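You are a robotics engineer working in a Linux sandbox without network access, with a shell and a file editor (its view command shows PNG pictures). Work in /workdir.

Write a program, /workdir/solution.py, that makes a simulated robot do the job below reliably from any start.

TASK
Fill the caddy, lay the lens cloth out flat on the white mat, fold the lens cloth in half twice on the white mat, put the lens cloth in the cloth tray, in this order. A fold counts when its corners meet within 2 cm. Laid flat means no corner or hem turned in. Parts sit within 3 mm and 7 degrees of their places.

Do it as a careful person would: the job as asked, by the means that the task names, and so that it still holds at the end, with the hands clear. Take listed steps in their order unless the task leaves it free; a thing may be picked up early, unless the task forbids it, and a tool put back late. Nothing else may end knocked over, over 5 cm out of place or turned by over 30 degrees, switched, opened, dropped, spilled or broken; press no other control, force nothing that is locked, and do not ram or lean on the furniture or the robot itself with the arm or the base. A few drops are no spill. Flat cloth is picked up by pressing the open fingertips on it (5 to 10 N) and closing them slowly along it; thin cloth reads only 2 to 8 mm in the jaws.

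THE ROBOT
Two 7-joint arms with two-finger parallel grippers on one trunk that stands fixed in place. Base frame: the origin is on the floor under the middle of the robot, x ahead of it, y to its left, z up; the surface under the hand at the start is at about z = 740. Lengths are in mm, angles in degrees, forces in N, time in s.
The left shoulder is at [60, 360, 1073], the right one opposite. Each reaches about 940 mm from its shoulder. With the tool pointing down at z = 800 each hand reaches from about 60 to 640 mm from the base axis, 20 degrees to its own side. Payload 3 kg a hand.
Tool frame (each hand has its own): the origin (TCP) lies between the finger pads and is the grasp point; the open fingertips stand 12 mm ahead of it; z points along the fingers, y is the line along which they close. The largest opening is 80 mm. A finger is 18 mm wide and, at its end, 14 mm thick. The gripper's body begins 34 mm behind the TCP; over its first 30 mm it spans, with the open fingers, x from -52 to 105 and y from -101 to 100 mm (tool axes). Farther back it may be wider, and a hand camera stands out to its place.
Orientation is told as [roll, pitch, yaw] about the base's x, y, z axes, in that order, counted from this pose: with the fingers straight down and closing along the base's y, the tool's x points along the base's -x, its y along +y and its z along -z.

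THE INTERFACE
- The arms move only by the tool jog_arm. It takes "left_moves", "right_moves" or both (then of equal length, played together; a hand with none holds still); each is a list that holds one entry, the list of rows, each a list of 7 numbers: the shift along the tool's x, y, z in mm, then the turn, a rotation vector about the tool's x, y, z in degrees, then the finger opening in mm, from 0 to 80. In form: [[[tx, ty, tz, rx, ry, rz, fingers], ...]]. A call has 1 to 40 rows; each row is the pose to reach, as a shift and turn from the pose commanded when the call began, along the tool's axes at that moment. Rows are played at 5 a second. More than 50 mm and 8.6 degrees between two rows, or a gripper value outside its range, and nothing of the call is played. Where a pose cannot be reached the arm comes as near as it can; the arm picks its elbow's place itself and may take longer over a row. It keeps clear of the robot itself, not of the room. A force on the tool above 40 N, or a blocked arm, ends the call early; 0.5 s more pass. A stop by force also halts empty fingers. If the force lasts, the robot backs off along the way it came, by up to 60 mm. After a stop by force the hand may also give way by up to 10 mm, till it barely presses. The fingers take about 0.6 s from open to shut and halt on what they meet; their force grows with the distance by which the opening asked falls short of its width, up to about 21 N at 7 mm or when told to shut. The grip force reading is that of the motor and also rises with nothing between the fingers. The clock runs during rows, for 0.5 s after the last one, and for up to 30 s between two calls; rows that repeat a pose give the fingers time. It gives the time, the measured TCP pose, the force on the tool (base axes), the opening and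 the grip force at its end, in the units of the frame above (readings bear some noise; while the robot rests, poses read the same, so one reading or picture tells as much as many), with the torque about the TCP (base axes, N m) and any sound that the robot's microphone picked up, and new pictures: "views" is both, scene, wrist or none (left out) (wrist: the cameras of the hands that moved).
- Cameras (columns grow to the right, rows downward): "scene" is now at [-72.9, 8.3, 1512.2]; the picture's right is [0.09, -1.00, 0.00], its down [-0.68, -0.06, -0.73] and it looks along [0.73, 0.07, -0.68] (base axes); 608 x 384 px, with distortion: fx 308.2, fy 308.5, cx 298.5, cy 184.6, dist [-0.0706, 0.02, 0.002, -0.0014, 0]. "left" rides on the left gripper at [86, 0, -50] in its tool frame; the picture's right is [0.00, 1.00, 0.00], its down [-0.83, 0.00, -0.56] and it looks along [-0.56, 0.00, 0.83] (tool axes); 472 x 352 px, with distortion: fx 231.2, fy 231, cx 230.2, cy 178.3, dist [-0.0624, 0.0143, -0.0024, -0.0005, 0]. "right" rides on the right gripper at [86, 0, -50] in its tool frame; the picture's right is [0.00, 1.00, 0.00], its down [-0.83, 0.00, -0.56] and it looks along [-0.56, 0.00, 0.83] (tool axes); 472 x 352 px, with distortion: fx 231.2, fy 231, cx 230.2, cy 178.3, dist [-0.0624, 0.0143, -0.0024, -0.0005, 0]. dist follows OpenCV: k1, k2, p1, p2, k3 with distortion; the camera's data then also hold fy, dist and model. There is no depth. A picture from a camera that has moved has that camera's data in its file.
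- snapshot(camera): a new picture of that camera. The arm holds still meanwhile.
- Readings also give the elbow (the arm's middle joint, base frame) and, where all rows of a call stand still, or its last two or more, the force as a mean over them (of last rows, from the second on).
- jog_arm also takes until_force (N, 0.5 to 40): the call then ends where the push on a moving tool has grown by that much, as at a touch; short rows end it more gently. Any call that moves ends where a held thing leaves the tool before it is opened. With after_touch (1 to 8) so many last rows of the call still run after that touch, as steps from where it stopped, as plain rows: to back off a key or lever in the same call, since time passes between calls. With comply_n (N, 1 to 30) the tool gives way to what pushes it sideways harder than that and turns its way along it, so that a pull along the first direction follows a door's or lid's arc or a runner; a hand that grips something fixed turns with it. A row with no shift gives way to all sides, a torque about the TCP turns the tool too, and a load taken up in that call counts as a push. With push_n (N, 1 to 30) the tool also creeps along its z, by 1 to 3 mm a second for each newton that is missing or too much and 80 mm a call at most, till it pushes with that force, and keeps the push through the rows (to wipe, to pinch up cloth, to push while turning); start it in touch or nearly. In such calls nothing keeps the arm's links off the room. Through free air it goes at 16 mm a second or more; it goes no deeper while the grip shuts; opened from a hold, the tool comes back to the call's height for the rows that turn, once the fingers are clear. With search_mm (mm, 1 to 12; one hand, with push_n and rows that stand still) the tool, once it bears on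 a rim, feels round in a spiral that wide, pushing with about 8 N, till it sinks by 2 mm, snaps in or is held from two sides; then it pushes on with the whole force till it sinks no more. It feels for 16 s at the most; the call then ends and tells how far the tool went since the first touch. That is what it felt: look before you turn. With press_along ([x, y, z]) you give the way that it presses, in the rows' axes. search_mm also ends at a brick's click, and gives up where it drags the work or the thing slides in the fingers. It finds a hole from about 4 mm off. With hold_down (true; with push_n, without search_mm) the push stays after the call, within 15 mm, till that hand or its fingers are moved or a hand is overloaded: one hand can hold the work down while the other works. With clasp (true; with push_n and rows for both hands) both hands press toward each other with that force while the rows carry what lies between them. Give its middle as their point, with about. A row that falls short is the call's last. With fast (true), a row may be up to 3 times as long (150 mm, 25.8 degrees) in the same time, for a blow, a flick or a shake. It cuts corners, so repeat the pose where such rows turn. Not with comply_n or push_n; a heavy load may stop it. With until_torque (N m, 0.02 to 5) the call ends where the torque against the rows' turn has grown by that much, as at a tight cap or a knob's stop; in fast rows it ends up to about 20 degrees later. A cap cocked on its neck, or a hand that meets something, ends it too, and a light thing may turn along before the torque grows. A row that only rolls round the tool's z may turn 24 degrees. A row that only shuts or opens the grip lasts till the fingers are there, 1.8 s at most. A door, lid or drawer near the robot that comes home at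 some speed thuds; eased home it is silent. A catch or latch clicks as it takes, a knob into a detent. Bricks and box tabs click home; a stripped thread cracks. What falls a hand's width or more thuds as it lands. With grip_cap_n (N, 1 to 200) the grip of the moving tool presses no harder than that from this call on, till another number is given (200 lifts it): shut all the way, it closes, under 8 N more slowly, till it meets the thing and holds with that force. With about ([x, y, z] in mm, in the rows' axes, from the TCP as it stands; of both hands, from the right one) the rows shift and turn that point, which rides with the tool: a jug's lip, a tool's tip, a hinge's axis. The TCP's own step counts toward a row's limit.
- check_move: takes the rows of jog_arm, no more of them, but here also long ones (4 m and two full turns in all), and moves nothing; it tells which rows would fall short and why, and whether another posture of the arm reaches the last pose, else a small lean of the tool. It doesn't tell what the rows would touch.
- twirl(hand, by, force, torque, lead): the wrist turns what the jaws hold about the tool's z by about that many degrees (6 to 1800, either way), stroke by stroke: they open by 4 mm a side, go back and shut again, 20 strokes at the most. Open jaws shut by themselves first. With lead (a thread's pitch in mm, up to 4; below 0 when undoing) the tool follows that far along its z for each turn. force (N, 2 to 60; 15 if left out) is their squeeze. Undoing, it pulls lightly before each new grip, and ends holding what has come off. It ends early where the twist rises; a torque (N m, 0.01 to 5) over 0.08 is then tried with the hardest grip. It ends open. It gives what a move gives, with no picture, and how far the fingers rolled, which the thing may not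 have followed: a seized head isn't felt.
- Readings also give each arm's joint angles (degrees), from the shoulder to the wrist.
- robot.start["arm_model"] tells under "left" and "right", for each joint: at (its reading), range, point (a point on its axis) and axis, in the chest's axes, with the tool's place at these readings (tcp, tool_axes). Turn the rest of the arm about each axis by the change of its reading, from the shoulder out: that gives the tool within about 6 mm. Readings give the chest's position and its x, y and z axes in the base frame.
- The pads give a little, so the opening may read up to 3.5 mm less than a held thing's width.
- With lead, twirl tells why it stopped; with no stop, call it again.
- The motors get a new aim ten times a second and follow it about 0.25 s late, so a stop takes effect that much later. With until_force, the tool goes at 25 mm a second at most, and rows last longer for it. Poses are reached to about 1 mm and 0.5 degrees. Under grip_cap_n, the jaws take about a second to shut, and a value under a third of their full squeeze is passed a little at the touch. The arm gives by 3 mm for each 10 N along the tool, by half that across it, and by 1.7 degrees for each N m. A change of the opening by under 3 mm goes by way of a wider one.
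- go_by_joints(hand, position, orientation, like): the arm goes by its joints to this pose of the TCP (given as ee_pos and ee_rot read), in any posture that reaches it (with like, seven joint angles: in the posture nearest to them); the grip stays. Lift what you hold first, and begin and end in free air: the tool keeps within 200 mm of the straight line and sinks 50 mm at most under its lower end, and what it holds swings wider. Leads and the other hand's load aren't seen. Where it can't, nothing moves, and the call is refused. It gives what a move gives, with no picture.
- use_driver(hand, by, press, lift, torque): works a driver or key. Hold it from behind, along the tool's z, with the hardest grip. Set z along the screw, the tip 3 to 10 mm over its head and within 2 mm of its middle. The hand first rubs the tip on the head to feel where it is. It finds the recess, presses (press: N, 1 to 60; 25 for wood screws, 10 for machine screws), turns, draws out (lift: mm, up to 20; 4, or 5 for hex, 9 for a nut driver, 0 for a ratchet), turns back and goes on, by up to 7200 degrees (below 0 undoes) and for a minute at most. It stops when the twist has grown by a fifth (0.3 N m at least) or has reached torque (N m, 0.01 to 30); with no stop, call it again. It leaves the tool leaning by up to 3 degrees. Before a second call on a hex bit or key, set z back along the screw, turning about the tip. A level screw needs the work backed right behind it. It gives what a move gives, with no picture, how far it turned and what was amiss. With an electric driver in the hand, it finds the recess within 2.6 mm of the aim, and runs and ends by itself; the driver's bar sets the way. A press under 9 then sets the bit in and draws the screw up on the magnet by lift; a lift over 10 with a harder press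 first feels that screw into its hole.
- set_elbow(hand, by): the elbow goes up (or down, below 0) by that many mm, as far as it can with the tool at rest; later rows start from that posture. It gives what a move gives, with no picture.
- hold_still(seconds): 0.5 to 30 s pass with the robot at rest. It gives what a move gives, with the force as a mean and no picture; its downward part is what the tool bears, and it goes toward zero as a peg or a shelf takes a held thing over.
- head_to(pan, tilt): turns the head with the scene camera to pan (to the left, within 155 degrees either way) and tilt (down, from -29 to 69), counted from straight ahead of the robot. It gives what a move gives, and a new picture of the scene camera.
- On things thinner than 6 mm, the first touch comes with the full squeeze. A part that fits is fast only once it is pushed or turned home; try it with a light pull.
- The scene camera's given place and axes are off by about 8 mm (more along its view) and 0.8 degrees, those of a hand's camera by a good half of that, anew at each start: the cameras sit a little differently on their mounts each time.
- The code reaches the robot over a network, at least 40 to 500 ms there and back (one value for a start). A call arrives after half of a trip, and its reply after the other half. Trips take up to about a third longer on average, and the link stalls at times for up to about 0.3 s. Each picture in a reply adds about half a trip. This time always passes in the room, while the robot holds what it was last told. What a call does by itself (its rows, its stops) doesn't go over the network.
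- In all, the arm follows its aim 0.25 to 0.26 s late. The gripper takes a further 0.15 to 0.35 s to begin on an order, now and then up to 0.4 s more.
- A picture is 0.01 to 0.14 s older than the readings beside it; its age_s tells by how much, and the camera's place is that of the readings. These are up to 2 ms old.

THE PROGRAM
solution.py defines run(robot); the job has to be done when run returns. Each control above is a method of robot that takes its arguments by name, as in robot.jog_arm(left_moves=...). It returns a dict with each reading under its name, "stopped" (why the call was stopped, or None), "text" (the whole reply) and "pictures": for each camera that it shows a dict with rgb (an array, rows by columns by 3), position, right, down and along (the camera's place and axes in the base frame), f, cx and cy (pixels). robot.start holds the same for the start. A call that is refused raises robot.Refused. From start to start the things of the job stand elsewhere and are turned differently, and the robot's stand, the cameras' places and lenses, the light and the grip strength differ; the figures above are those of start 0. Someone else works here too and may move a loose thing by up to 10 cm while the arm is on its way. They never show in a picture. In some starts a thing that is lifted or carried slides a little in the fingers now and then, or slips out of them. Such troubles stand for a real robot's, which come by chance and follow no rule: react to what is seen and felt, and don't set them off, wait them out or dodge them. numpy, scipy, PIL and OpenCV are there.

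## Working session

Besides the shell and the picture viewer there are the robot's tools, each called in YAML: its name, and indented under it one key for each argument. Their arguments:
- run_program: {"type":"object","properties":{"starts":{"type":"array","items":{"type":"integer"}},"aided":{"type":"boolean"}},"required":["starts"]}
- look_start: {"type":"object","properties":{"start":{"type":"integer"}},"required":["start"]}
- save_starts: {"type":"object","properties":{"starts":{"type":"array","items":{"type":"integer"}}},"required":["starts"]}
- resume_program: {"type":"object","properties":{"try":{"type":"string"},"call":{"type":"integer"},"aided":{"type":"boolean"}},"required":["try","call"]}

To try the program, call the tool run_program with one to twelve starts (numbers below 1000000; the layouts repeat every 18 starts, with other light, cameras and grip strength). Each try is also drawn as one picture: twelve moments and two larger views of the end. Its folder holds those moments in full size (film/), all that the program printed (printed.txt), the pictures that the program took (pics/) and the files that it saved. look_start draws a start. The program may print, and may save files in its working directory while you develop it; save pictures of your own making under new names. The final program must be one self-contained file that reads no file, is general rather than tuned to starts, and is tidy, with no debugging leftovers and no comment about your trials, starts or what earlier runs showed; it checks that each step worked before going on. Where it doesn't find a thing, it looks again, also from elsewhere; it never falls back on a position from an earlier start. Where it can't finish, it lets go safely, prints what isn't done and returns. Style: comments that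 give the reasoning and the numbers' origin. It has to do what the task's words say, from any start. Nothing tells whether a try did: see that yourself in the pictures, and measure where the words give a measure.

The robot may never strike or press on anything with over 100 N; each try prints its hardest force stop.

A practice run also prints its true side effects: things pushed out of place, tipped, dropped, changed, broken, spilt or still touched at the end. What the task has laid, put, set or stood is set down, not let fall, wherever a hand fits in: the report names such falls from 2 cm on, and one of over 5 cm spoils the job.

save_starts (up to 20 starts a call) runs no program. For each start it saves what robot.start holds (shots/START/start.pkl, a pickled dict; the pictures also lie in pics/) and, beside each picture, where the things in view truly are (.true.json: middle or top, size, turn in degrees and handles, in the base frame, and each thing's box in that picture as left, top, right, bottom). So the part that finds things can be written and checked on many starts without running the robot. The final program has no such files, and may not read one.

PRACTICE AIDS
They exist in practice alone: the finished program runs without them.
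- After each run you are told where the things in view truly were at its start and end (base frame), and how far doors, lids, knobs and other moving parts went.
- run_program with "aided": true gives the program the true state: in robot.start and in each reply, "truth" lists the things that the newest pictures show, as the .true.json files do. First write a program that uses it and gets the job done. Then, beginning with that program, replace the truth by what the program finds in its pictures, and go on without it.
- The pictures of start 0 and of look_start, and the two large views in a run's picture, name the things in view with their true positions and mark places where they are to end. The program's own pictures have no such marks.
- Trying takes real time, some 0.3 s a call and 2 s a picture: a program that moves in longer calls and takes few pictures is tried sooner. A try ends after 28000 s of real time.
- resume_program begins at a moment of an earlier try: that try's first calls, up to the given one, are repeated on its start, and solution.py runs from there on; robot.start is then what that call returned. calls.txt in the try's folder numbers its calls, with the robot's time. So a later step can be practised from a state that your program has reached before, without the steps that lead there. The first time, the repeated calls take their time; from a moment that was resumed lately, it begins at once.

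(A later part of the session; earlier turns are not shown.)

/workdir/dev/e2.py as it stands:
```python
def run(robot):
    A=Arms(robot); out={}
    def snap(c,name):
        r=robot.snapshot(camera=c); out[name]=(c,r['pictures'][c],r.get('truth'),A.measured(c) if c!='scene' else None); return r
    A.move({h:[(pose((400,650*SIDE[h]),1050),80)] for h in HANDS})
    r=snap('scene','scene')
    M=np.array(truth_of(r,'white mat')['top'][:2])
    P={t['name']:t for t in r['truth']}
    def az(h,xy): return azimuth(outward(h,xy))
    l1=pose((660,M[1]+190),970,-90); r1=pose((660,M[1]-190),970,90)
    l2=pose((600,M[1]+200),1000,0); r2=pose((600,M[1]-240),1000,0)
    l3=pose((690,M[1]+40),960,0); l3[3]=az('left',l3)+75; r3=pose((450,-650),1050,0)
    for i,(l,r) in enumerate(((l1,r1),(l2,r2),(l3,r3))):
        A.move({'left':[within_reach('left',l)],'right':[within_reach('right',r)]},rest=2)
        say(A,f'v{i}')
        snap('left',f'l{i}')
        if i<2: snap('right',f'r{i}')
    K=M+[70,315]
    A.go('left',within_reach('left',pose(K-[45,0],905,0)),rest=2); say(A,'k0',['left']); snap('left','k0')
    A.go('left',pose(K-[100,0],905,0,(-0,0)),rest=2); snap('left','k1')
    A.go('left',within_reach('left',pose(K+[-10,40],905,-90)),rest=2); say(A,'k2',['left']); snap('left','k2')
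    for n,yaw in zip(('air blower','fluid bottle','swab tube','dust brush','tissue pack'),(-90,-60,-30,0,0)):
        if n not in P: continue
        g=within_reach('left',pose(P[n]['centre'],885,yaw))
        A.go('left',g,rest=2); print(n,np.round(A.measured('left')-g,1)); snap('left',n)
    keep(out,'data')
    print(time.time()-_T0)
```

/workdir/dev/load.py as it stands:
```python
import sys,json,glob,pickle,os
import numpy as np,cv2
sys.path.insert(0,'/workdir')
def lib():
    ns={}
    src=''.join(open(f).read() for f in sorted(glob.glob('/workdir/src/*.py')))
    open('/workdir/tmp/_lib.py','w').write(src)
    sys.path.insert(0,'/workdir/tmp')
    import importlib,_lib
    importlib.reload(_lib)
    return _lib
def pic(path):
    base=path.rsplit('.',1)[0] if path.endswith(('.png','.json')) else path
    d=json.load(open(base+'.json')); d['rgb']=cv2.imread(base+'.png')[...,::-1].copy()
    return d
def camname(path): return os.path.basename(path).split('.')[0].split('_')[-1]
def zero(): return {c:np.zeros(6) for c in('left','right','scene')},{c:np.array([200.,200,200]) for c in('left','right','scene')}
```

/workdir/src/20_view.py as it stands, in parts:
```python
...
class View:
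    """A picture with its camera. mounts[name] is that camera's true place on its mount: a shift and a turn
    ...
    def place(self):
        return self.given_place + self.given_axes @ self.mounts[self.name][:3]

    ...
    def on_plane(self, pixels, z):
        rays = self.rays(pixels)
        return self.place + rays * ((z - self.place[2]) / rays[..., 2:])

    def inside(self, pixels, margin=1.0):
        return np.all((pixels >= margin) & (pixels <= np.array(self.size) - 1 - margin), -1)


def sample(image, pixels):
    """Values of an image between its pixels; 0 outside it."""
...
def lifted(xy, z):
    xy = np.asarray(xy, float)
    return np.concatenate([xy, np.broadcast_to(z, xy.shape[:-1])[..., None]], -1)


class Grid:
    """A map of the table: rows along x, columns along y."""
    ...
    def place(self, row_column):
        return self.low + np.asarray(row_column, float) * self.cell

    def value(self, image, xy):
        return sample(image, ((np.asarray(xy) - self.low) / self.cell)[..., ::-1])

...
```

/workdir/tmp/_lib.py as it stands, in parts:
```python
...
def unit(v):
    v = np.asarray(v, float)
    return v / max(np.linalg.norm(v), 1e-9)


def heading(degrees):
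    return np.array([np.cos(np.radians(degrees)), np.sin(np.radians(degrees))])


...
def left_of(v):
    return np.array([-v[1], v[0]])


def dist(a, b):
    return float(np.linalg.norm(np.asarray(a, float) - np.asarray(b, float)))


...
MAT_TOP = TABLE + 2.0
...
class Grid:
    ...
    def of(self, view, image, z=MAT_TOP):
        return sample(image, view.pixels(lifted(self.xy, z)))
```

View /workdir/tmp/a.png

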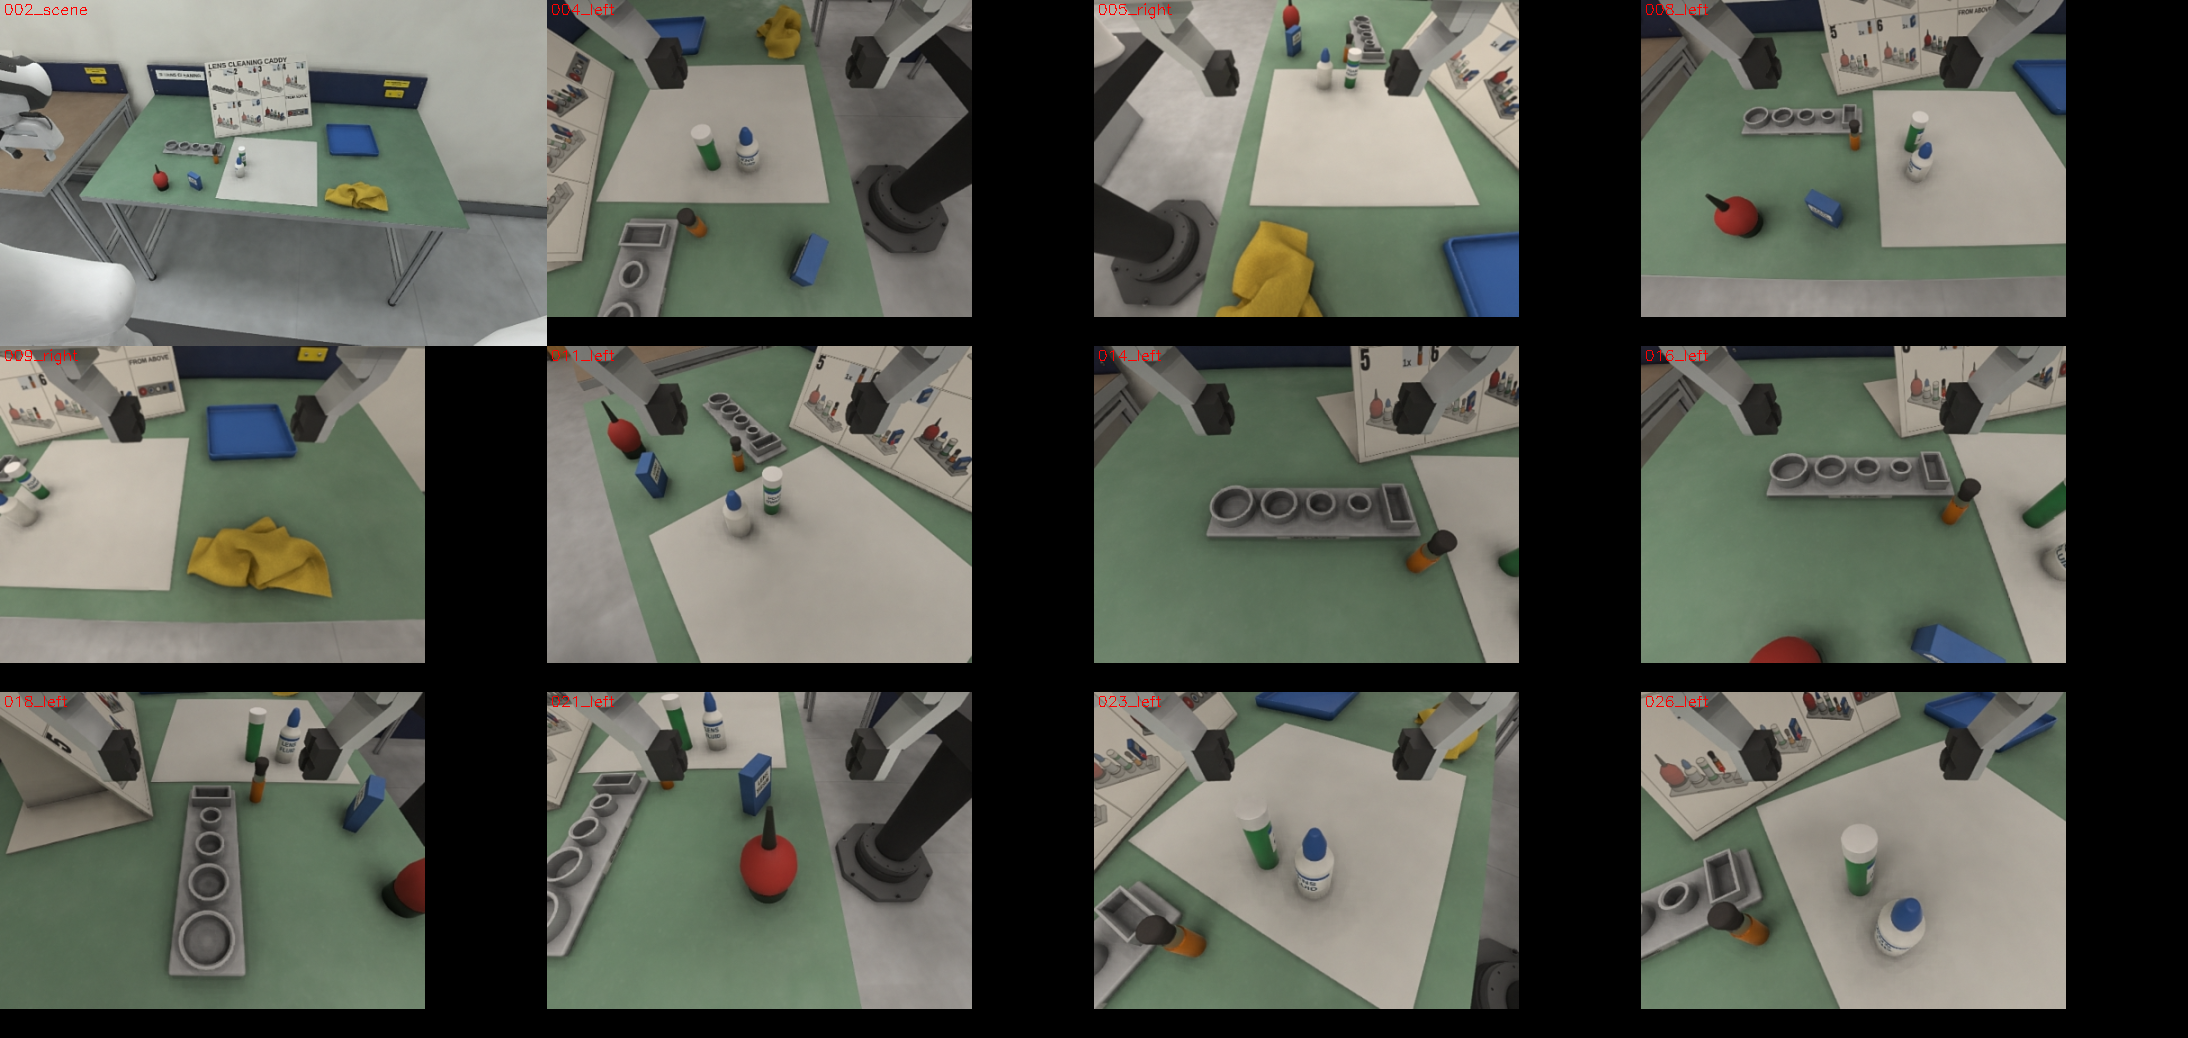

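```bash
cd /workdir; cat > src/30_mat.py <<'EOF'

def hue_and_strength(rgb):
    """Hue in degrees, saturation and brightness of colours that are scaled to the mat's white."""
    hsv = cv2.cvtColor(np.ascontiguousarray(rgb, np.float32).reshape(-1, 1, 3), cv2.COLOR_RGB2HSV)
    return np.moveaxis(hsv.reshape(np.shape(rgb)), -1, 0)


def greenish(rgb):
    hue, saturation, brightness = hue_and_strength(rgb)
    return (abs(hue - 140) < 45) & (saturation > 0.12) & (brightness > 0.2)


# ---------------------------------------------------------------------------- the mat and the cameras

MAT_SIDE = 340.0        # as measured in the hand cameras' pictures; calibrate() fits it anew


class Square:
    """A square on the table: its middle, the turn of its sides and their length."""

    def __init__(self, middle, turn, side):
        self.middle, self.turn, self.side = np.array(middle[:2], float), float(turn), float(side)

    def at(self, ahead, left):
        return self.middle + np.multiply.outer(ahead, heading(self.turn)) + np.multiply.outer(
            left, heading(self.turn + 90))

    def local(self, xy):
        return (np.asarray(xy)[..., :2] - self.middle) @ np.array([heading(self.turn), heading(self.turn + 90)]).T

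    def beyond(self, xy):
        """How far points lie outside the square; below 0 they are inside."""
        return np.abs(self.local(xy)).max(-1) - self.side / 2


def find_mat(view):
    """The bright square with green table all round it, roughly; None if the picture shows none."""
    grid = Grid((350, -900), (1150, 900), 5.0)
    colours = grid.of(view, view.raw)
    # Red tells the mat from the table whatever the cast is: the table has under half of the mat's red.
    red = np.log(colours[..., 0] + 10)
    size = int(MAT_SIDE / grid.cell)
    best = (0.25, None)
    for turn in range(-45, 45, 5):
        def on_square(half, along):
            points = [heading(turn + 90 * k) * half + np.outer(along, heading(turn + 90 * k + 90)) for k in range(4)]
            return np.array(points) / grid.cell

        steps = []
        for inner, outer in zip(on_square(MAT_SIDE / 2 - 14, np.arange(-150, 151, 15)),
                                on_square(MAT_SIDE / 2 + 14, np.arange(-150, 151, 15))):
            kernel = np.zeros((2 * size + 1,) * 2, np.float32)
            for points, sign in ((inner, 1), (outer, -1)):
                np.add.at(kernel, tuple(np.round(points + size).astype(int).T), sign / len(points))
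            steps.append(cv2.filter2D(red, -1, kernel, borderType=cv2.BORDER_REPLICATE))
        score = (np.min(steps, 0) + np.mean(steps, 0)) / 2
        score[colours[..., 0] == 0] = 0
        if score.max() > best[0]:
            best = (score.max(), Square(grid.place(np.unravel_index(score.argmax(), score.shape)), turn, MAT_SIDE))
    return best[1]


def mat_white(views, mat):
    """The colour of the bare mat: the bright half of what the pictures show of it."""
    spots = mat.at(*np.meshgrid(*[np.linspace(-140, 140, 15)] * 2)).reshape(-1, 2)
    colours = np.concatenate([sample(v.raw, v.pixels(lifted(spots, MAT_TOP))) for v in views])
    colours = colours[colours.min(1) > 0]
    return np.median(colours[colours.min(1) >= np.median(colours.min(1))], 0)


def mat_edge_points(view, mat, reach):
    """Where the picture goes from mat to table, sought within reach of the mat's supposed edges.
    Gives (side, pixel, mm per pixel, height of the edge) for each find."""
    found, rgb = [], view.rgb
    across = np.linspace(-reach - 6, reach + 6, 81)
    for side in range(4):
        out = heading(mat.turn + 90 * side)
        edge = mat.middle + out * mat.side / 2
        # Seen from outside, the mat's thin flank shows as part of it.
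        z = MAT_TOP - 1.0 * ((view.place[:2] - edge) @ out > 0)
        for along in np.linspace(-0.47, 0.47, 32) * mat.side:
            pixels = view.pixels(lifted(edge + along * left_of(out) + np.outer(across, out), z))
            if not view.inside(pixels, 2).all():
                continue
            scale = (across[-1] - across[0]) / dist(pixels[0], pixels[-1])
            colours = sample(rgb, pixels)
            fall = -np.gradient(ndimage.gaussian_filter1d(colours[:, 0], 0.5 * scale / (across[1] - across[0])))
            peak = int(np.argmax(fall))
            span = int(np.ceil(2.5 * scale / (across[1] - across[0])))
            if not span <= peak < len(across) - span:
                continue
            inner, outer = colours[peak - span], colours[peak + span]
            if inner.min() > 0.65 and greenish(outer) and outer[0] < 0.7 * inner[0]:
                weights = np.maximum(fall[peak - span:peak + span + 1] - 0.2 * fall[peak], 0)
                found.append((side, weights @ pixels[peak - span:peak + span + 1] / weights.sum(), scale, z))
    return found


def calibrate(views, mat):
    """Fits the mat and the cameras' places on their mounts so that all pictures agree about the mat's edges.

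    A hand camera's error turns with the hand while the mat stays, so pictures at different yaw tell them apart.
    Gives the mat and the typical misfit in pixels.
    """
    mounts, names = views[0].mounts, sorted({v.name for v in views})
    # The task's figures for how far the cameras are off, as the prior.
    doubt = np.concatenate([[10, 10, 14, 0.8, 0.8, 0.8] if n == "scene" else [5, 5, 7, 0.5, 0.5, 0.5] for n in names])

    def apply(x):
        for i, name in enumerate(names):
            mounts[name] = x[4 + 6 * i:10 + 6 * i]
        return Square(x[:2], x[2], x[3])

    def misfit(x, finds):
        square, errors = apply(x), []
        for view, (sides, pixels, scales, heights) in finds:
            offsets = view.on_plane(pixels, heights[:, None])[:, :2] - square.middle
            errors.append((np.sum(offsets * heading(square.turn + 90 * sides).T, 1) - square.side / 2) / scales)
        return np.concatenate(errors + [0.3 * x[4:] / doubt, [0.1 * (x[3] - MAT_SIDE)]])

    x = np.concatenate([[*mat.middle, mat.turn, mat.side]] + [mounts[n] for n in names])
    for reach in (28, 10, 4):
        finds = [(v, mat_edge_points(v, apply(x), reach)) for v in views]
        finds = [(v, [np.array(column) for column in zip(*f)]) for v, f in finds if len(f) > 8]
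        if len(finds) < len(views) - 1:
            return mat, np.inf
        fit = least_squares(misfit, x, args=(finds,), loss="soft_l1", f_scale=0.3, x_scale="jac", max_nfev=40)
        x = fit.x
    return apply(x), float(np.median(np.abs(fit.fun)))

EOF
cat > dev/t_cal.py <<'EOF'
import sys,time; sys.path.insert(0,'/workdir/dev')
from load import *
L=lib()
np.set_printoptions(suppress=True,precision=2,linewidth=200)
out={}
for d in sorted(glob.glob('/workdir/runs/015_start*'),key=lambda s:int(s.split('start')[1])):
    D=pickle.load(open(d+'/data.pkl','rb')); m,w=zero()
    V={k:L.View(c,p,m,w) for k,(c,p,t,_) in D.items()}
    t0=time.time(); mat=L.find_mat(V['scene']); t1=time.time()
    rough=(mat.middle.copy(),mat.turn)
    use=[V[k] for k in('scene','l0','l1','l2','r0','r1')]
    for n in w: w[n]=L.mat_white([v for v in use if v.name==n],mat)
    mat,err=L.calibrate(use,mat)
    print(d[-2:],rough,'->',mat.middle,round(mat.turn,2),round(mat.side,1),'err',round(err,2),'L',m['left'],'R',m['right'],'S',m['scene'],f'{t1-t0:.1f} {time.time()-t1:.1f}')
    out[int(d.split('start')[1])]=(D,m,w,(mat.middle,mat.turn,mat.side))
pickle.dump(out,open('/workdir/tmp/cal.pkl','wb'))
EOF
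python3 dev/t_cal.py
```

```text
t0 (array([755., 120.]), 0.0) -> [739.51  99.97] -0.02 338.0 err 0.08 L [-0.78 -1.42 -1.85 -0.13 -0.28 -0.05] R [ 3.08 -0.62 -0.22 -0.29  0.52  0.28] S [ 7.75 -3.86 -9.86 -0.35  0.19 -0.43] 0.2 0.6
t1 (array([ 740., -215.]), 0.0) -> [ 739.34 -199.15] 0.02 340.6 err 0.1 L [-1.94  2.04 -0.13  0.16  0.45  0.26] R [ 3.16 -2.86  0.3  -0.43  0.19  0.34] S [-4.42  0.69 -1.09 -0.08 -0.24  0.28] 0.2 0.6
t2 (array([725., 110.]), 0.0) -> [739.46 100.42] 0.1 339.7 err 0.08 L [-4.9   5.02  9.56 -0.08  0.25  0.02] R [2.9  1.57 6.6  0.37 0.37 0.24] S [-1.95  2.22  4.64 -0.16  0.24  0.44] 0.2 0.6
t5 (array([730., 205.]), 0.0) -> [739.38 200.02] 0.1 339.2 err 0.09 L [ 0.81 -2.06  4.77 -0.14 -0.07 -0.28] R [ 0.97  5.71 -2.29  0.21  0.12 -0.44] S [ 0.56  0.11 -0.1  -0.01  0.13  0.06] 0.2 0.6
t6 (array([750., 190.]), 0.0) -> [739.53 199.99] -0.14 338.0 err 0.06 L [ 6.12 -0.06  3.22  0.13  0.22  0.27] R [-2.92 -0.59 -0.13 -0.26  0.28  0.39] S [ 0.  0.  0. -0. -0. -0.] 0.2 0.6
t7 (array([755., 205.]), 0.0) -> [739.57 199.86] 0.07 337.9 err 0.09 L [-1.85 -0.65 10.13  0.3  -0.1  -0.65] R [-4.    1.3   1.35 -0.29  0.11  0.16] S [-1.48  6.5  23.34 -0.14 -0.02 -0.27] 0.2 0.6
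t8 (array([710.,  85.]), 0.0) -> [739.23  99.74] -0.01 338.0 err 0.07 L [ 1.25 -1.33  0.72 -0.2   0.4   0.11] R [ 0.81 -1.09 -8.54 -0.43  0.24 -0.01] S [ 0.63 -0.07 -2.2   0.95 -0.35  0.25] 0.2 0.6
t9 (array([735., 220.]), 0.0) -> [739.99 199.12] -0.3 340.3 err 0.07 L [ 2.03 -0.48 -4.41  0.23 -0.13 -0.08] R [-2.91  5.05 -8.35  0.42  0.33  0.72] S [ 4.63  0.93 -1.59 -0.11  0.34 -0.21] 0.2 0.6
10 (array([750., 130.]), 0.0) -> [739.56  99.98] -0.23 338.7 err 0.08 L [ 5.43 -2.32  4.77 -0.33 -0.01  0.1 ] R [ 0.36  1.51  4.79  0.1  -0.31 -0.07] S [ 4.99  1.25  0.66 -0.13  0.85 -0.  ] 0.2 0.7
11 (array([750., 110.]), 0.0) -> [739.63  99.67] -0.18 338.7 err 0.07 L [-0.2   2.18 -6.53 -0.06 -0.12  0.46] R [-2.66 -4.29  2.58 -0.6  -0.49  0.02] S [-3.26  3.81  0.33  0.03  0.08  0.5 ] 0.2 0.6
13 (array([750., 255.]), 0.0) -> [740.39 250.39] -0.25 340.8 err 0.09 L [ 1.78  1.09 -5.27  0.23 -0.41  0.36] R [-2.65 -2.24  2.2   0.06 -0.23 -0.09] S [ 0.95 -0.24 -1.43  0.04 -0.03 -0.11] 0.2 0.6
14 (array([750., 190.]), 0.0) -> [740.83 200.52] 0.01 341.2 err 0.1 L [-3.21  0.98 -6.33 -0.28  0.38  0.29] R [1.01 0.49 4.6  0.29 0.24 0.27] S [ 0.  0.  0.  0.  0. -0.] 0.2 0.6
```

```bash
cd /workdir; python3 - <<'EOF'
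import re
s=open('src/30_mat.py').read()
s=s.replace('''    across = np.linspace(-reach - 6, reach + 6, 81)
''','')
s=s.replace('''            pixels = view.pixels(lifted(edge + along * left_of(out) + np.outer(across, out), z))
            if not view.inside(pixels, 2).all():
                continue
            scale = (across[-1] - across[0]) / dist(pixels[0], pixels[-1])
            colours = sample(rgb, pixels)
            fall = -np.gradient(ndimage.gaussian_filter1d(colours[:, 0], 0.5 * scale / (across[1] - across[0])))
            peak = int(np.argmax(fall))
            span = int(np.ceil(2.5 * scale / (across[1] - across[0])))
            if not span <= peak < len(across) - span:
                continue
''','''            spot = edge + along * left_of(out)
            ends = view.pixels(lifted([spot, spot + out], z))
            if not view.inside(ends, 2).all():
                continue
            scale = 1 / dist(*ends)
            # Four samples a pixel; the step from mat to table is spread over 2.5 pixels either way.
            span, across = 10, np.arange(-reach - 3 * scale, reach + 3 * scale, scale / 4)
            pixels = view.pixels(lifted(spot + np.outer(across, out), z))
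            colours = sample(rgb, pixels)
            fall = -np.gradient(ndimage.gaussian_filter1d(colours[:, 0], 2))
            peak = int(np.argmax(fall))
            if not view.inside(pixels).all() or not span <= peak < len(across) - span:
                continue
''')
open('src/30_mat.py','w').write(s)
EOF
python3 dev/t_cal.py | cut -c1-75,150-230
cat > dev/t_geo.py <<'EOF'
import sys,time; sys.path.insert(0,'/workdir/dev')
from load import *
L=lib()
C=pickle.load(open('/workdir/tmp/cal.pkl','rb'))
acc={k:[] for k in('k0','k2')}
side={}
for s,(D,m,w,mat) in C.items():
    T={t['name']:t for t in D['scene'][2]}
    K=np.array(T['white mat']['top'][:2])+[70,315]
    for k in acc:
        v=L.View('left',D[k][1],m,w); g=L.Grid(K-[45,130],K+[45,130],0.2)
        acc[k].append(g.of(v,v.rgb,764))
ims=[np.median(acc[k],0) for k in acc]
im=np.clip(np.vstack(ims)*330,0,255).astype(np.uint8)[...,::-1].copy()
for y in range(-120,121,10):
    cv2.line(im,(int((y+130)*5),440),(int((y+130)*5),460),(0,0,255),1); cv2.putText(im,str(y),(int((y+130)*5)-10,435),0,0.35,(0,0,255))
cv2.imwrite('/workdir/tmp/a.png',im)
g=ims[0].mean(2)+ims[1].mean(2)
# ring fits on the mean picture
from scipy.optimize import minimize
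G=L.Grid((-45,-130),(45,130),0.2); a=np.linspace(0,2*np.pi,90,endpoint=False); c=np.c_[np.cos(a),np.sin(a)]
for i,img in enumerate(ims):
  for y,r in((94,21),(42,18),(-2,15),(-44,11)):
    f=lambda p:-(G.value(img.mean(2),p[:2]+c*p[2]).mean()-0.5*G.value(img.mean(2),p[:2]+c*(p[2]-2.5)).mean()-0.5*G.value(img.mean(2),p[:2]+c*(p[2]+2.5)).mean())
    best=min((minimize(f,np.array([0.1,y+dy,r+dr]),method='Nelder-Mead',options=dict(initial_simplex=np.array([0.1,y+dy,r+dr])+np.vstack([np.zeros(3),np.eye(3)]))) for dy in(-2,0,2) for dr in(-1,1)),key=lambda r:r.fun)
    p=best.x; print(i,p.round(2),np.round([G.value(img.mean(2),p[:2]+c*(p[2]+d)).mean() for d in np.arange(-4,4.1,0.5)],2))
  print('slot y',np.round(G.value(img.mean(2),np.c_[np.zeros(41),np.arange(-115,-74)]),2))
  print('slot x',np.round(G.value(img.mean(2),np.c_[np.r_[np.arange(-30,-18),np.arange(19,31)],np.full(24,-95.)]),2))
EOF
python3 dev/t_geo.py
```

```text
t0 (array([755., 120.]), 0.0) -> [739.51  99.97] -0.02 338.0 err 0.08 L [-0 S [ -2.29  -3.88 -14.52  -0.49   0.66  -0.9 ] 0.2 0.8
t1 (array([ 740., -215.]), 0.0) -> [ 739.34 -199.15] 0.02 340.6 err 0.08 L 34] S [-1.75 -1.3  -9.19 -0.13 -0.33  0.22] 0.2 0.7
t2 (array([725., 110.]), 0.0) -> [739.45 100.42] 0.1 339.7 err 0.07 L [-4.96 -2.19 20.32  0.46  0.33  0.6 ] 0.2 0.7
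t5 (array([730., 205.]), 0.0) -> [739.37 200.02] 0.1 339.2 err 0.09 L [ 0.8 [ 2.99  0.52 -4.75  0.46  0.05  0.41] 0.2 0.7
t6 (array([750., 190.]), 0.0) -> [739.53 199.99] -0.14 338.0 err 0.06 L [ 6 S [ 0.21  4.32 -2.93  0.01 -0.31  0.15] 0.2 0.7
t7 (array([755., 205.]), 0.0) -> [739.57 199.86] 0.07 337.9 err 0.09 L [-1.S [-2.49  5.16 23.82 -0.16  0.05 -0.34] 0.2 0.7
t8 (array([710.,  85.]), 0.0) -> [739.21  99.74] 0.0 338.0 err 0.08 L [ 1.2 [ 1.55  3.29 -1.59  1.14 -0.39  0.31] 0.2 0.8
t9 (array([735., 220.]), 0.0) -> [739.99 199.13] -0.3 340.3 err 0.07 L [ 2.S [ 1.11  1.38  6.48  0.3   0.68 -0.65] 0.2 0.7
10 (array([750., 130.]), 0.0) -> [739.54  99.97] -0.22 338.7 err 0.08 L [ 5 S [ 1.68 -0.08 -0.62 -0.27  1.01 -0.09] 0.2 0.8
11 (array([750., 110.]), 0.0) -> [739.62  99.67] -0.17 338.7 err 0.08 L [-0 S [-5.22 11.14  1.53  0.44  0.19  0.43] 0.2 0.8
13 (array([750., 255.]), 0.0) -> [740.4  250.39] -0.26 340.8 err 0.09 L [ 1 S [-6.66  0.41 -9.21 -0.24  0.23 -0.41] 0.2 0.7
14 (array([750., 190.]), 0.0) -> [740.87 200.52] 0.01 341.2 err 0.09 L [-3.23 -2.27 -4.91 -0.4  -0.82  0.49] 0.2 0.7
0 [-1.06 91.45 22.42] [0.39 0.41 0.46 0.52 0.59 0.66 0.71 0.75 0.78 0.77 0.73 0.68 0.63 0.59
 0.55 0.53 0.51]
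0 [-0.87 37.82 18.51] [0.32 0.34 0.38 0.45 0.53 0.61 0.66 0.7  0.73 0.72 0.68 0.63 0.57 0.52
 0.48 0.46 0.45]
0 [ 1.94 -6.82 17.17] [0.52 0.53 0.53 0.54 0.55 0.57 0.58 0.59 0.58 0.58 0.56 0.53 0.51 0.48
 0.47 0.46 0.45]
0 [  2.84 -44.15   4.05] [0.28 0.29 0.3  0.32 0.34 0.37 0.39 0.41 0.43 0.44 0.44 0.44 0.44 0.43
 0.43 0.44 0.44]
slot y [0.46 0.44 0.43 0.42 0.44 0.49 0.59 0.67 0.73 0.66 0.59 0.51 0.43 0.36
 0.33 0.31 0.3  0.28 0.27 0.26 0.26 0.28 0.3  0.31 0.32 0.32 0.31 0.31
 0.3  0.29 0.35 0.54 0.67 0.64 0.48 0.39 0.37 0.36 0.35 0.32 0.3 ]
slot x [0.46 0.47 0.49 0.54 0.69 0.72 0.59 0.38 0.26 0.25 0.25 0.26 0.33 0.38
 0.47 0.53 0.6  0.65 0.71 0.65 0.58 0.5  0.48 0.48]
1 [ 0.21 91.81 22.33] [0.35 0.36 0.38 0.43 0.53 0.62 0.7  0.75 0.78 0.78 0.77 0.75 0.69 0.63
 0.58 0.57 0.56]
1 [ 0.13 38.21 18.32] [0.33 0.35 0.37 0.43 0.51 0.6  0.68 0.73 0.75 0.75 0.73 0.7  0.64 0.57
 0.52 0.49 0.48]
1 [ 0.02 -8.93 14.64] [0.32 0.35 0.39 0.46 0.53 0.61 0.67 0.72 0.74 0.74 0.71 0.66 0.59 0.54
 0.5  0.49 0.48]
1 [  0.66 -46.19   7.09] [0.23 0.24 0.26 0.29 0.32 0.35 0.39 0.42 0.44 0.45 0.45 0.44 0.44 0.44
 0.44 0.44 0.44]
slot y [0.5  0.47 0.46 0.48 0.52 0.55 0.6  0.68 0.7  0.63 0.57 0.53 0.46 0.4
 0.36 0.32 0.29 0.28 0.28 0.27 0.27 0.27 0.27 0.26 0.26 0.27 0.27 0.27
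 0.29 0.34 0.44 0.57 0.64 0.63 0.52 0.42 0.39 0.37 0.36 0.34 0.34]
slot x [0.74 0.73 0.72 0.73 0.77 0.74 0.63 0.47 0.36 0.24 0.17 0.18 0.21 0.24
 0.35 0.48 0.59 0.7  0.76 0.76 0.72 0.66 0.61 0.54]
```

View /workdir/tmp/a.png

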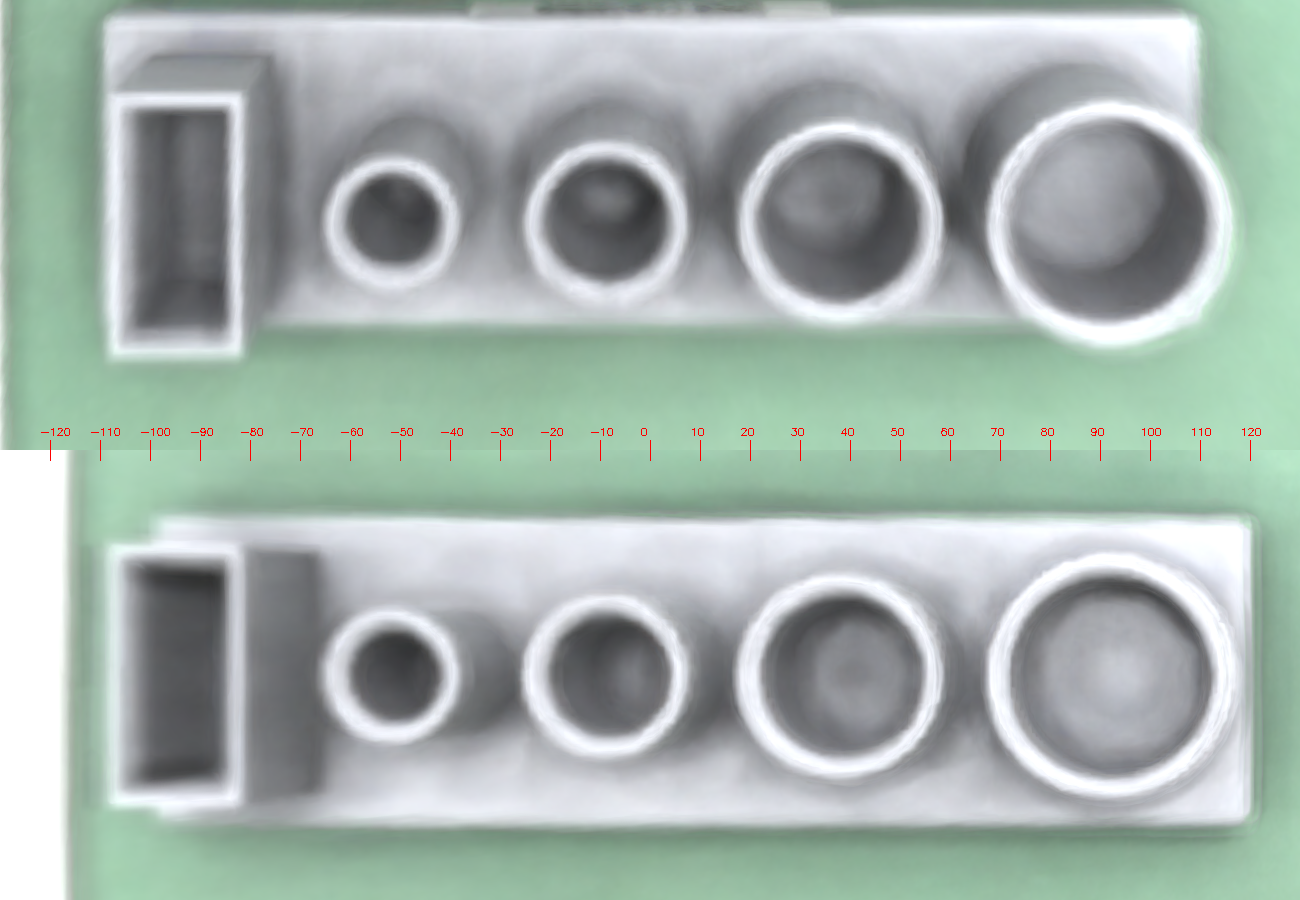

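```bash
cd /workdir; cat > dev/t_geo2.py <<'EOF'
import sys,time; sys.path.insert(0,'/workdir/dev')
from load import *
from scipy.optimize import minimize
L=lib()
C=pickle.load(open('/workdir/tmp/cal.pkl','rb'))
D,m,w,_=C[0]; T={t['name']:t for t in D['scene'][2]}
v=L.View('left',pic('/workdir/runs/003_start0/pics/024_left'),m,w); print(v.place)
v2=L.View('left',pic('/workdir/runs/003_start0/pics/022_left'),m,w)
ims=[]
for n,vv in (('air blower',v),('fluid bottle',v),('fluid bottle',v2),('swab tube',v),('dust brush',v)):
    c=np.array(T[n]['centre'][:2]); d=L.unit(c-vv.place[:2]); l=-L.left_of(d)
    u,z=np.meshgrid(np.arange(-30,30,0.2),np.arange(115,-12,-0.2))
    P=L.lifted(c+u[...,None]*l,740+z)
    im=np.clip(L.sample(vv.rgb,vv.pixels(P))*230,0,255).astype(np.uint8)[...,::-1].copy()
    for zz in range(0,115,10): cv2.line(im,(0,(115-zz)*5),(300,(115-zz)*5),(0,255,255),1) if zz%20==0 else None; cv2.putText(im,str(zz),(2,(115-zz)*5),0,0.4,(0,0,255))
    for uu in range(-20,21,10): cv2.line(im,(150+uu*5,0),(150+uu*5,635),(255,255,0),1)
    ims.append(im)
cv2.imwrite('/workdir/tmp/a.png',np.hstack(ims))
a=np.linspace(0,2*np.pi,60,endpoint=False); c=np.c_[np.cos(a),np.sin(a)]
VS=[]
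for s,(D,m,w,mat) in C.items():
    K=np.array({t['name']:t for t in D['scene'][2]}['white mat']['top'][:2])+[70,315]
    for k in('k0','k2'):
        v=L.View('left',D[k][1],m,w); VS.append((K,v,v.rgb.mean(2)))
def ridge(pts3): return sum(np.mean([L.sample(g,v.pixels(p+[*K,0])).mean()*wt for p,wt in zip(pts3,(1,-.5,-.5))]) for K,v,g in VS)
for y,r in((92,22.4),(38,18.4),(-9,14.7),(-52,11.5)):
    x0=np.array([0,y,r,764.])
    p=minimize(lambda p:-ridge([L.lifted(p[:2]+c*(p[2]+d),p[3]) for d in(0,-2.5,2.5)]),x0,method='Nelder-Mead',options=dict(initial_simplex=x0+np.vstack([np.zeros(4),np.eye(4)]),xatol=.02,fatol=1e-5)).x
    print(p.round(2))
t=np.linspace(-.8,.8,12); o=np.ones(12)
def rect(a,b): return np.vstack([np.c_[t*24,o*b],np.c_[t*24,-o*b],np.c_[o*a,t*11],np.c_[-o*a,t*11]])
x0=np.array([0,-95,25,12,764.])
print(minimize(lambda p:-ridge([L.lifted(p[:2]+rect(p[2]+d,p[3]+d),p[4]) for d in(0,-2.5,2.5)]),x0,method='Nelder-Mead',options=dict(initial_simplex=x0+np.vstack([np.zeros(5),np.eye(5)]),xatol=.02,fatol=1e-5)).x.round(2))
EOF
python3 dev/t_geo2.py
```

```text
[458.40905207 413.01155719 859.81897308]
[2.0000e-02 9.1930e+01 2.2620e+01 7.6326e+02]
[-1.100e-01  3.803e+01  1.865e+01  7.634e+02]
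[-2.1000e-01 -8.9600e+00  1.4650e+01  7.6344e+02]
[-2.6000e-01 -5.1960e+01  1.1700e+01  7.6357e+02]
[-1.3000e-01 -9.4990e+01  2.4940e+01  1.2200e+01  7.6419e+02]
```

View /workdir/tmp/a.png

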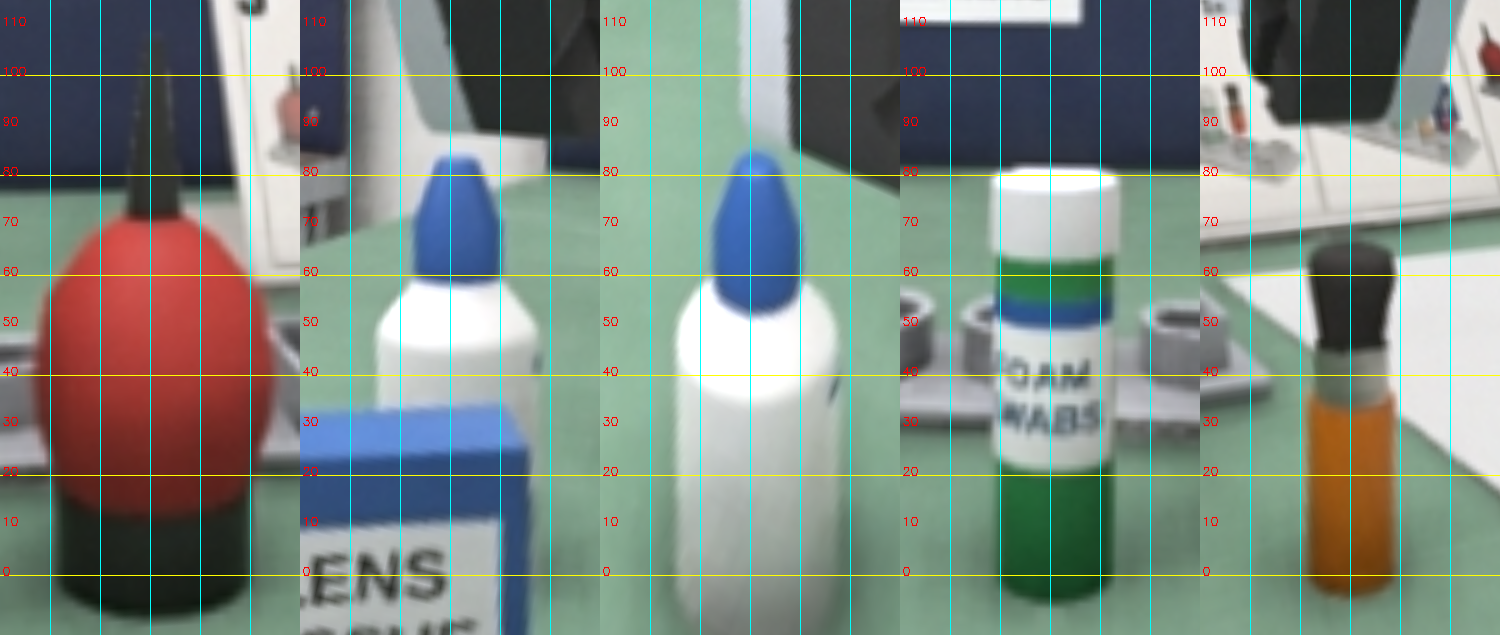

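```bash
cd /workdir; cat > dev/t_col.py <<'EOF'
import sys,time; sys.path.insert(0,'/workdir/dev')
from load import *
L=lib()
np.set_printoptions(suppress=True,precision=2,linewidth=200)
C=pickle.load(open('/workdir/tmp/cal.pkl','rb'))
S={}
spec={'red':('air blower',24,42),'base':('air blower',20,5),'cap':('fluid bottle',8,68),'body':('fluid bottle',16,8),'green':('swab tube',12,10),'wcap':('swab tube',12,74),'orange':('dust brush',9,20),'head':('dust brush',8,56),'pack':('tissue pack',0,60)}
for s,(D,m,w,mat) in C.items():
    T={t['name']:t for t in D['scene'][2]}
    for k,(c,p,_,_) in D.items():
        v=L.View(c,p,m,w); rgb=v.rgb; g='scene' if c=='scene' else 'hand'
        def add(n,P):
            px=v.pixels(P)
            if v.inside(px,5) and (c=='scene' or px[1]<235 or abs(px[0]-230)<80) and L.dist(P,v.place)<(450 if c!='scene' else 2000): S.setdefault((n,g),[]).append(np.array(L.hue_and_strength(L.sample(rgb,px[None])))[:,0])
        for n,(name,r,z) in spec.items():
            ctr=np.array(T[name]['centre'][:2]); add(n,L.lifted(ctr+r*L.unit(v.place[:2]-ctr),T[name]['foot_top_z'][0]+z))
        my=mat[0][1]
        add('table',np.array([545,my,740.])); add('table',np.array([880,my+330,740.])); add('mat',np.array([760,my-40,742.]))
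        add('tray',np.array(T['clean tray']['top'])); add('cloth',np.array(T['lens cloth']['centre']))
        add('caddy',np.array([785,my+315-30,746.]))
for k in sorted(S):
    a=np.array(S[k]); a[:,0]=np.where(a[:,0]>320,a[:,0]-360,a[:,0])
    print(k,len(a),*[np.percentile(a[:,i],[5,25,50,75,95]) for i in range(3)])
EOF
python3 dev/t_col.py
```

```text
('base', 'hand') 88 [ 10.27 109.22 119.96 130.22 142.77] [0.16 0.21 0.25 0.29 0.49] [0.08 0.1  0.14 0.24 0.55]
('base', 'scene') 12 [ 75.18 108.75 119.8  128.42 145.08] [0.23 0.3  0.33 0.36 0.5 ] [0.09 0.13 0.15 0.2  0.24]
('body', 'hand') 105 [ 41.76  87.85 106.31 126.15 140.78] [0.03 0.04 0.06 0.07 0.11] [0.39 0.46 0.52 0.59 0.73]
('body', 'scene') 12 [ 31.47  90.72 115.38 134.08 159.08] [0.05 0.07 0.08 0.08 0.09] [0.48 0.53 0.58 0.6  0.61]
('caddy', 'hand') 113 [213.14 221.55 225.4  228.83 234.83] [0.03 0.04 0.05 0.05 0.06] [0.63 0.72 0.8  0.87 0.94]
('caddy', 'scene') 12 [ 30.91 212.3  216.4  222.08 228.69] [0.01 0.04 0.04 0.05 0.33] [0.61 0.77 0.79 0.8  1.  ]
('cap', 'hand') 85 [216.68 217.46 218.15 218.86 220.05] [0.57 0.63 0.65 0.66 0.67] [0.48 0.57 0.61 0.66 0.73]
('cap', 'scene') 12 [216.89 217.72 218.64 219.75 220.22] [0.53 0.56 0.6  0.63 0.64] [0.51 0.56 0.57 0.62 0.65]
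('cloth', 'hand') 14 [43.18 44.4  46.14 46.53 47.26] [0.66 0.68 0.69 0.76 0.84] [0.4  0.6  0.72 0.77 0.87]
('cloth', 'scene') 12 [43.75 44.62 45.74 46.36 46.87] [0.65 0.67 0.71 0.75 0.79] [0.54 0.67 0.72 0.85 0.92]
('green', 'hand') 97 [133.42 134.99 136.3  137.32 139.48] [0.34 0.5  0.56 0.64 0.7 ] [0.25 0.31 0.34 0.39 0.47]
('green', 'scene') 12 [128.85 130.85 136.3  137.71 140.32] [0.26 0.49 0.61 0.64 0.66] [0.27 0.31 0.31 0.33 0.63]
('head', 'hand') 96 [14.12 24.47 33.69 44.63 69.14] [0.05 0.07 0.08 0.1  0.18] [0.15 0.18 0.19 0.21 0.27]
('head', 'scene') 12 [ 31.2   67.16  80.88  91.75 130.44] [0.05 0.12 0.17 0.2  0.26] [0.16 0.18 0.18 0.2  0.21]
('mat', 'hand') 63 [-27.6   80.69 146.7  215.48 267.93] [0.   0.   0.   0.01 0.01] [0.81 0.91 0.95 0.99 1.03]
('mat', 'scene') 12 [124.65 191.63 210.   231.47 282.59] [0.   0.   0.   0.01 0.01] [0.98 0.99 0.99 1.   1.  ]
('orange', 'hand') 103 [25.09 28.45 29.21 29.8  30.88] [0.54 0.75 0.81 0.85 0.88] [0.49 0.54 0.63 0.68 0.79]
('orange', 'scene') 12 [25.32 28.97 29.39 29.62 30.38] [0.71 0.77 0.79 0.8  0.84] [0.55 0.57 0.59 0.61 0.68]
('pack', 'hand') 69 [217.62 218.14 218.53 218.81 219.39] [0.55 0.56 0.57 0.58 0.58] [0.65 0.75 0.83 0.92 0.99]
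('pack', 'scene') 12 [215.66 216.29 217.19 217.82 219.18] [0.49 0.51 0.52 0.53 0.55] [0.83 0.85 0.88 0.89 0.94]
('red', 'hand') 78 [2.97 3.32 3.67 4.12 9.54] [0.44 0.68 0.69 0.7  0.71] [0.47 0.52 0.55 0.61 0.74]
('red', 'scene') 12 [2.32 2.58 3.07 3.39 3.61] [0.67 0.69 0.69 0.69 0.69] [0.55 0.59 0.61 0.63 0.64]
('table', 'hand') 128 [134.95 136.48 137.62 139.27 141.55] [0.18 0.19 0.19 0.2  0.2 ] [0.6  0.64 0.67 0.71 0.78]
('table', 'scene') 24 [135.18 136.88 137.89 139.4  141.05] [0.18 0.19 0.2  0.2  0.2 ] [0.68 0.69 0.7  0.71 0.73]
('tray', 'scene') 12 [218.36 218.66 218.71 218.98 219.41] [0.66 0.67 0.67 0.68 0.68] [0.75 0.77 0.77 0.78 0.79]
('wcap', 'hand') 86 [ 26.8  111.89 179.76 219.87 263.94] [0.   0.01 0.01 0.02 0.04] [0.71 0.8  0.86 0.93 1.07]
('wcap', 'scene') 12 [150.64 157.92 166.56 173.08 185.45] [0.01 0.02 0.02 0.03 0.04] [0.81 0.9  0.92 0.96 1.01]
```

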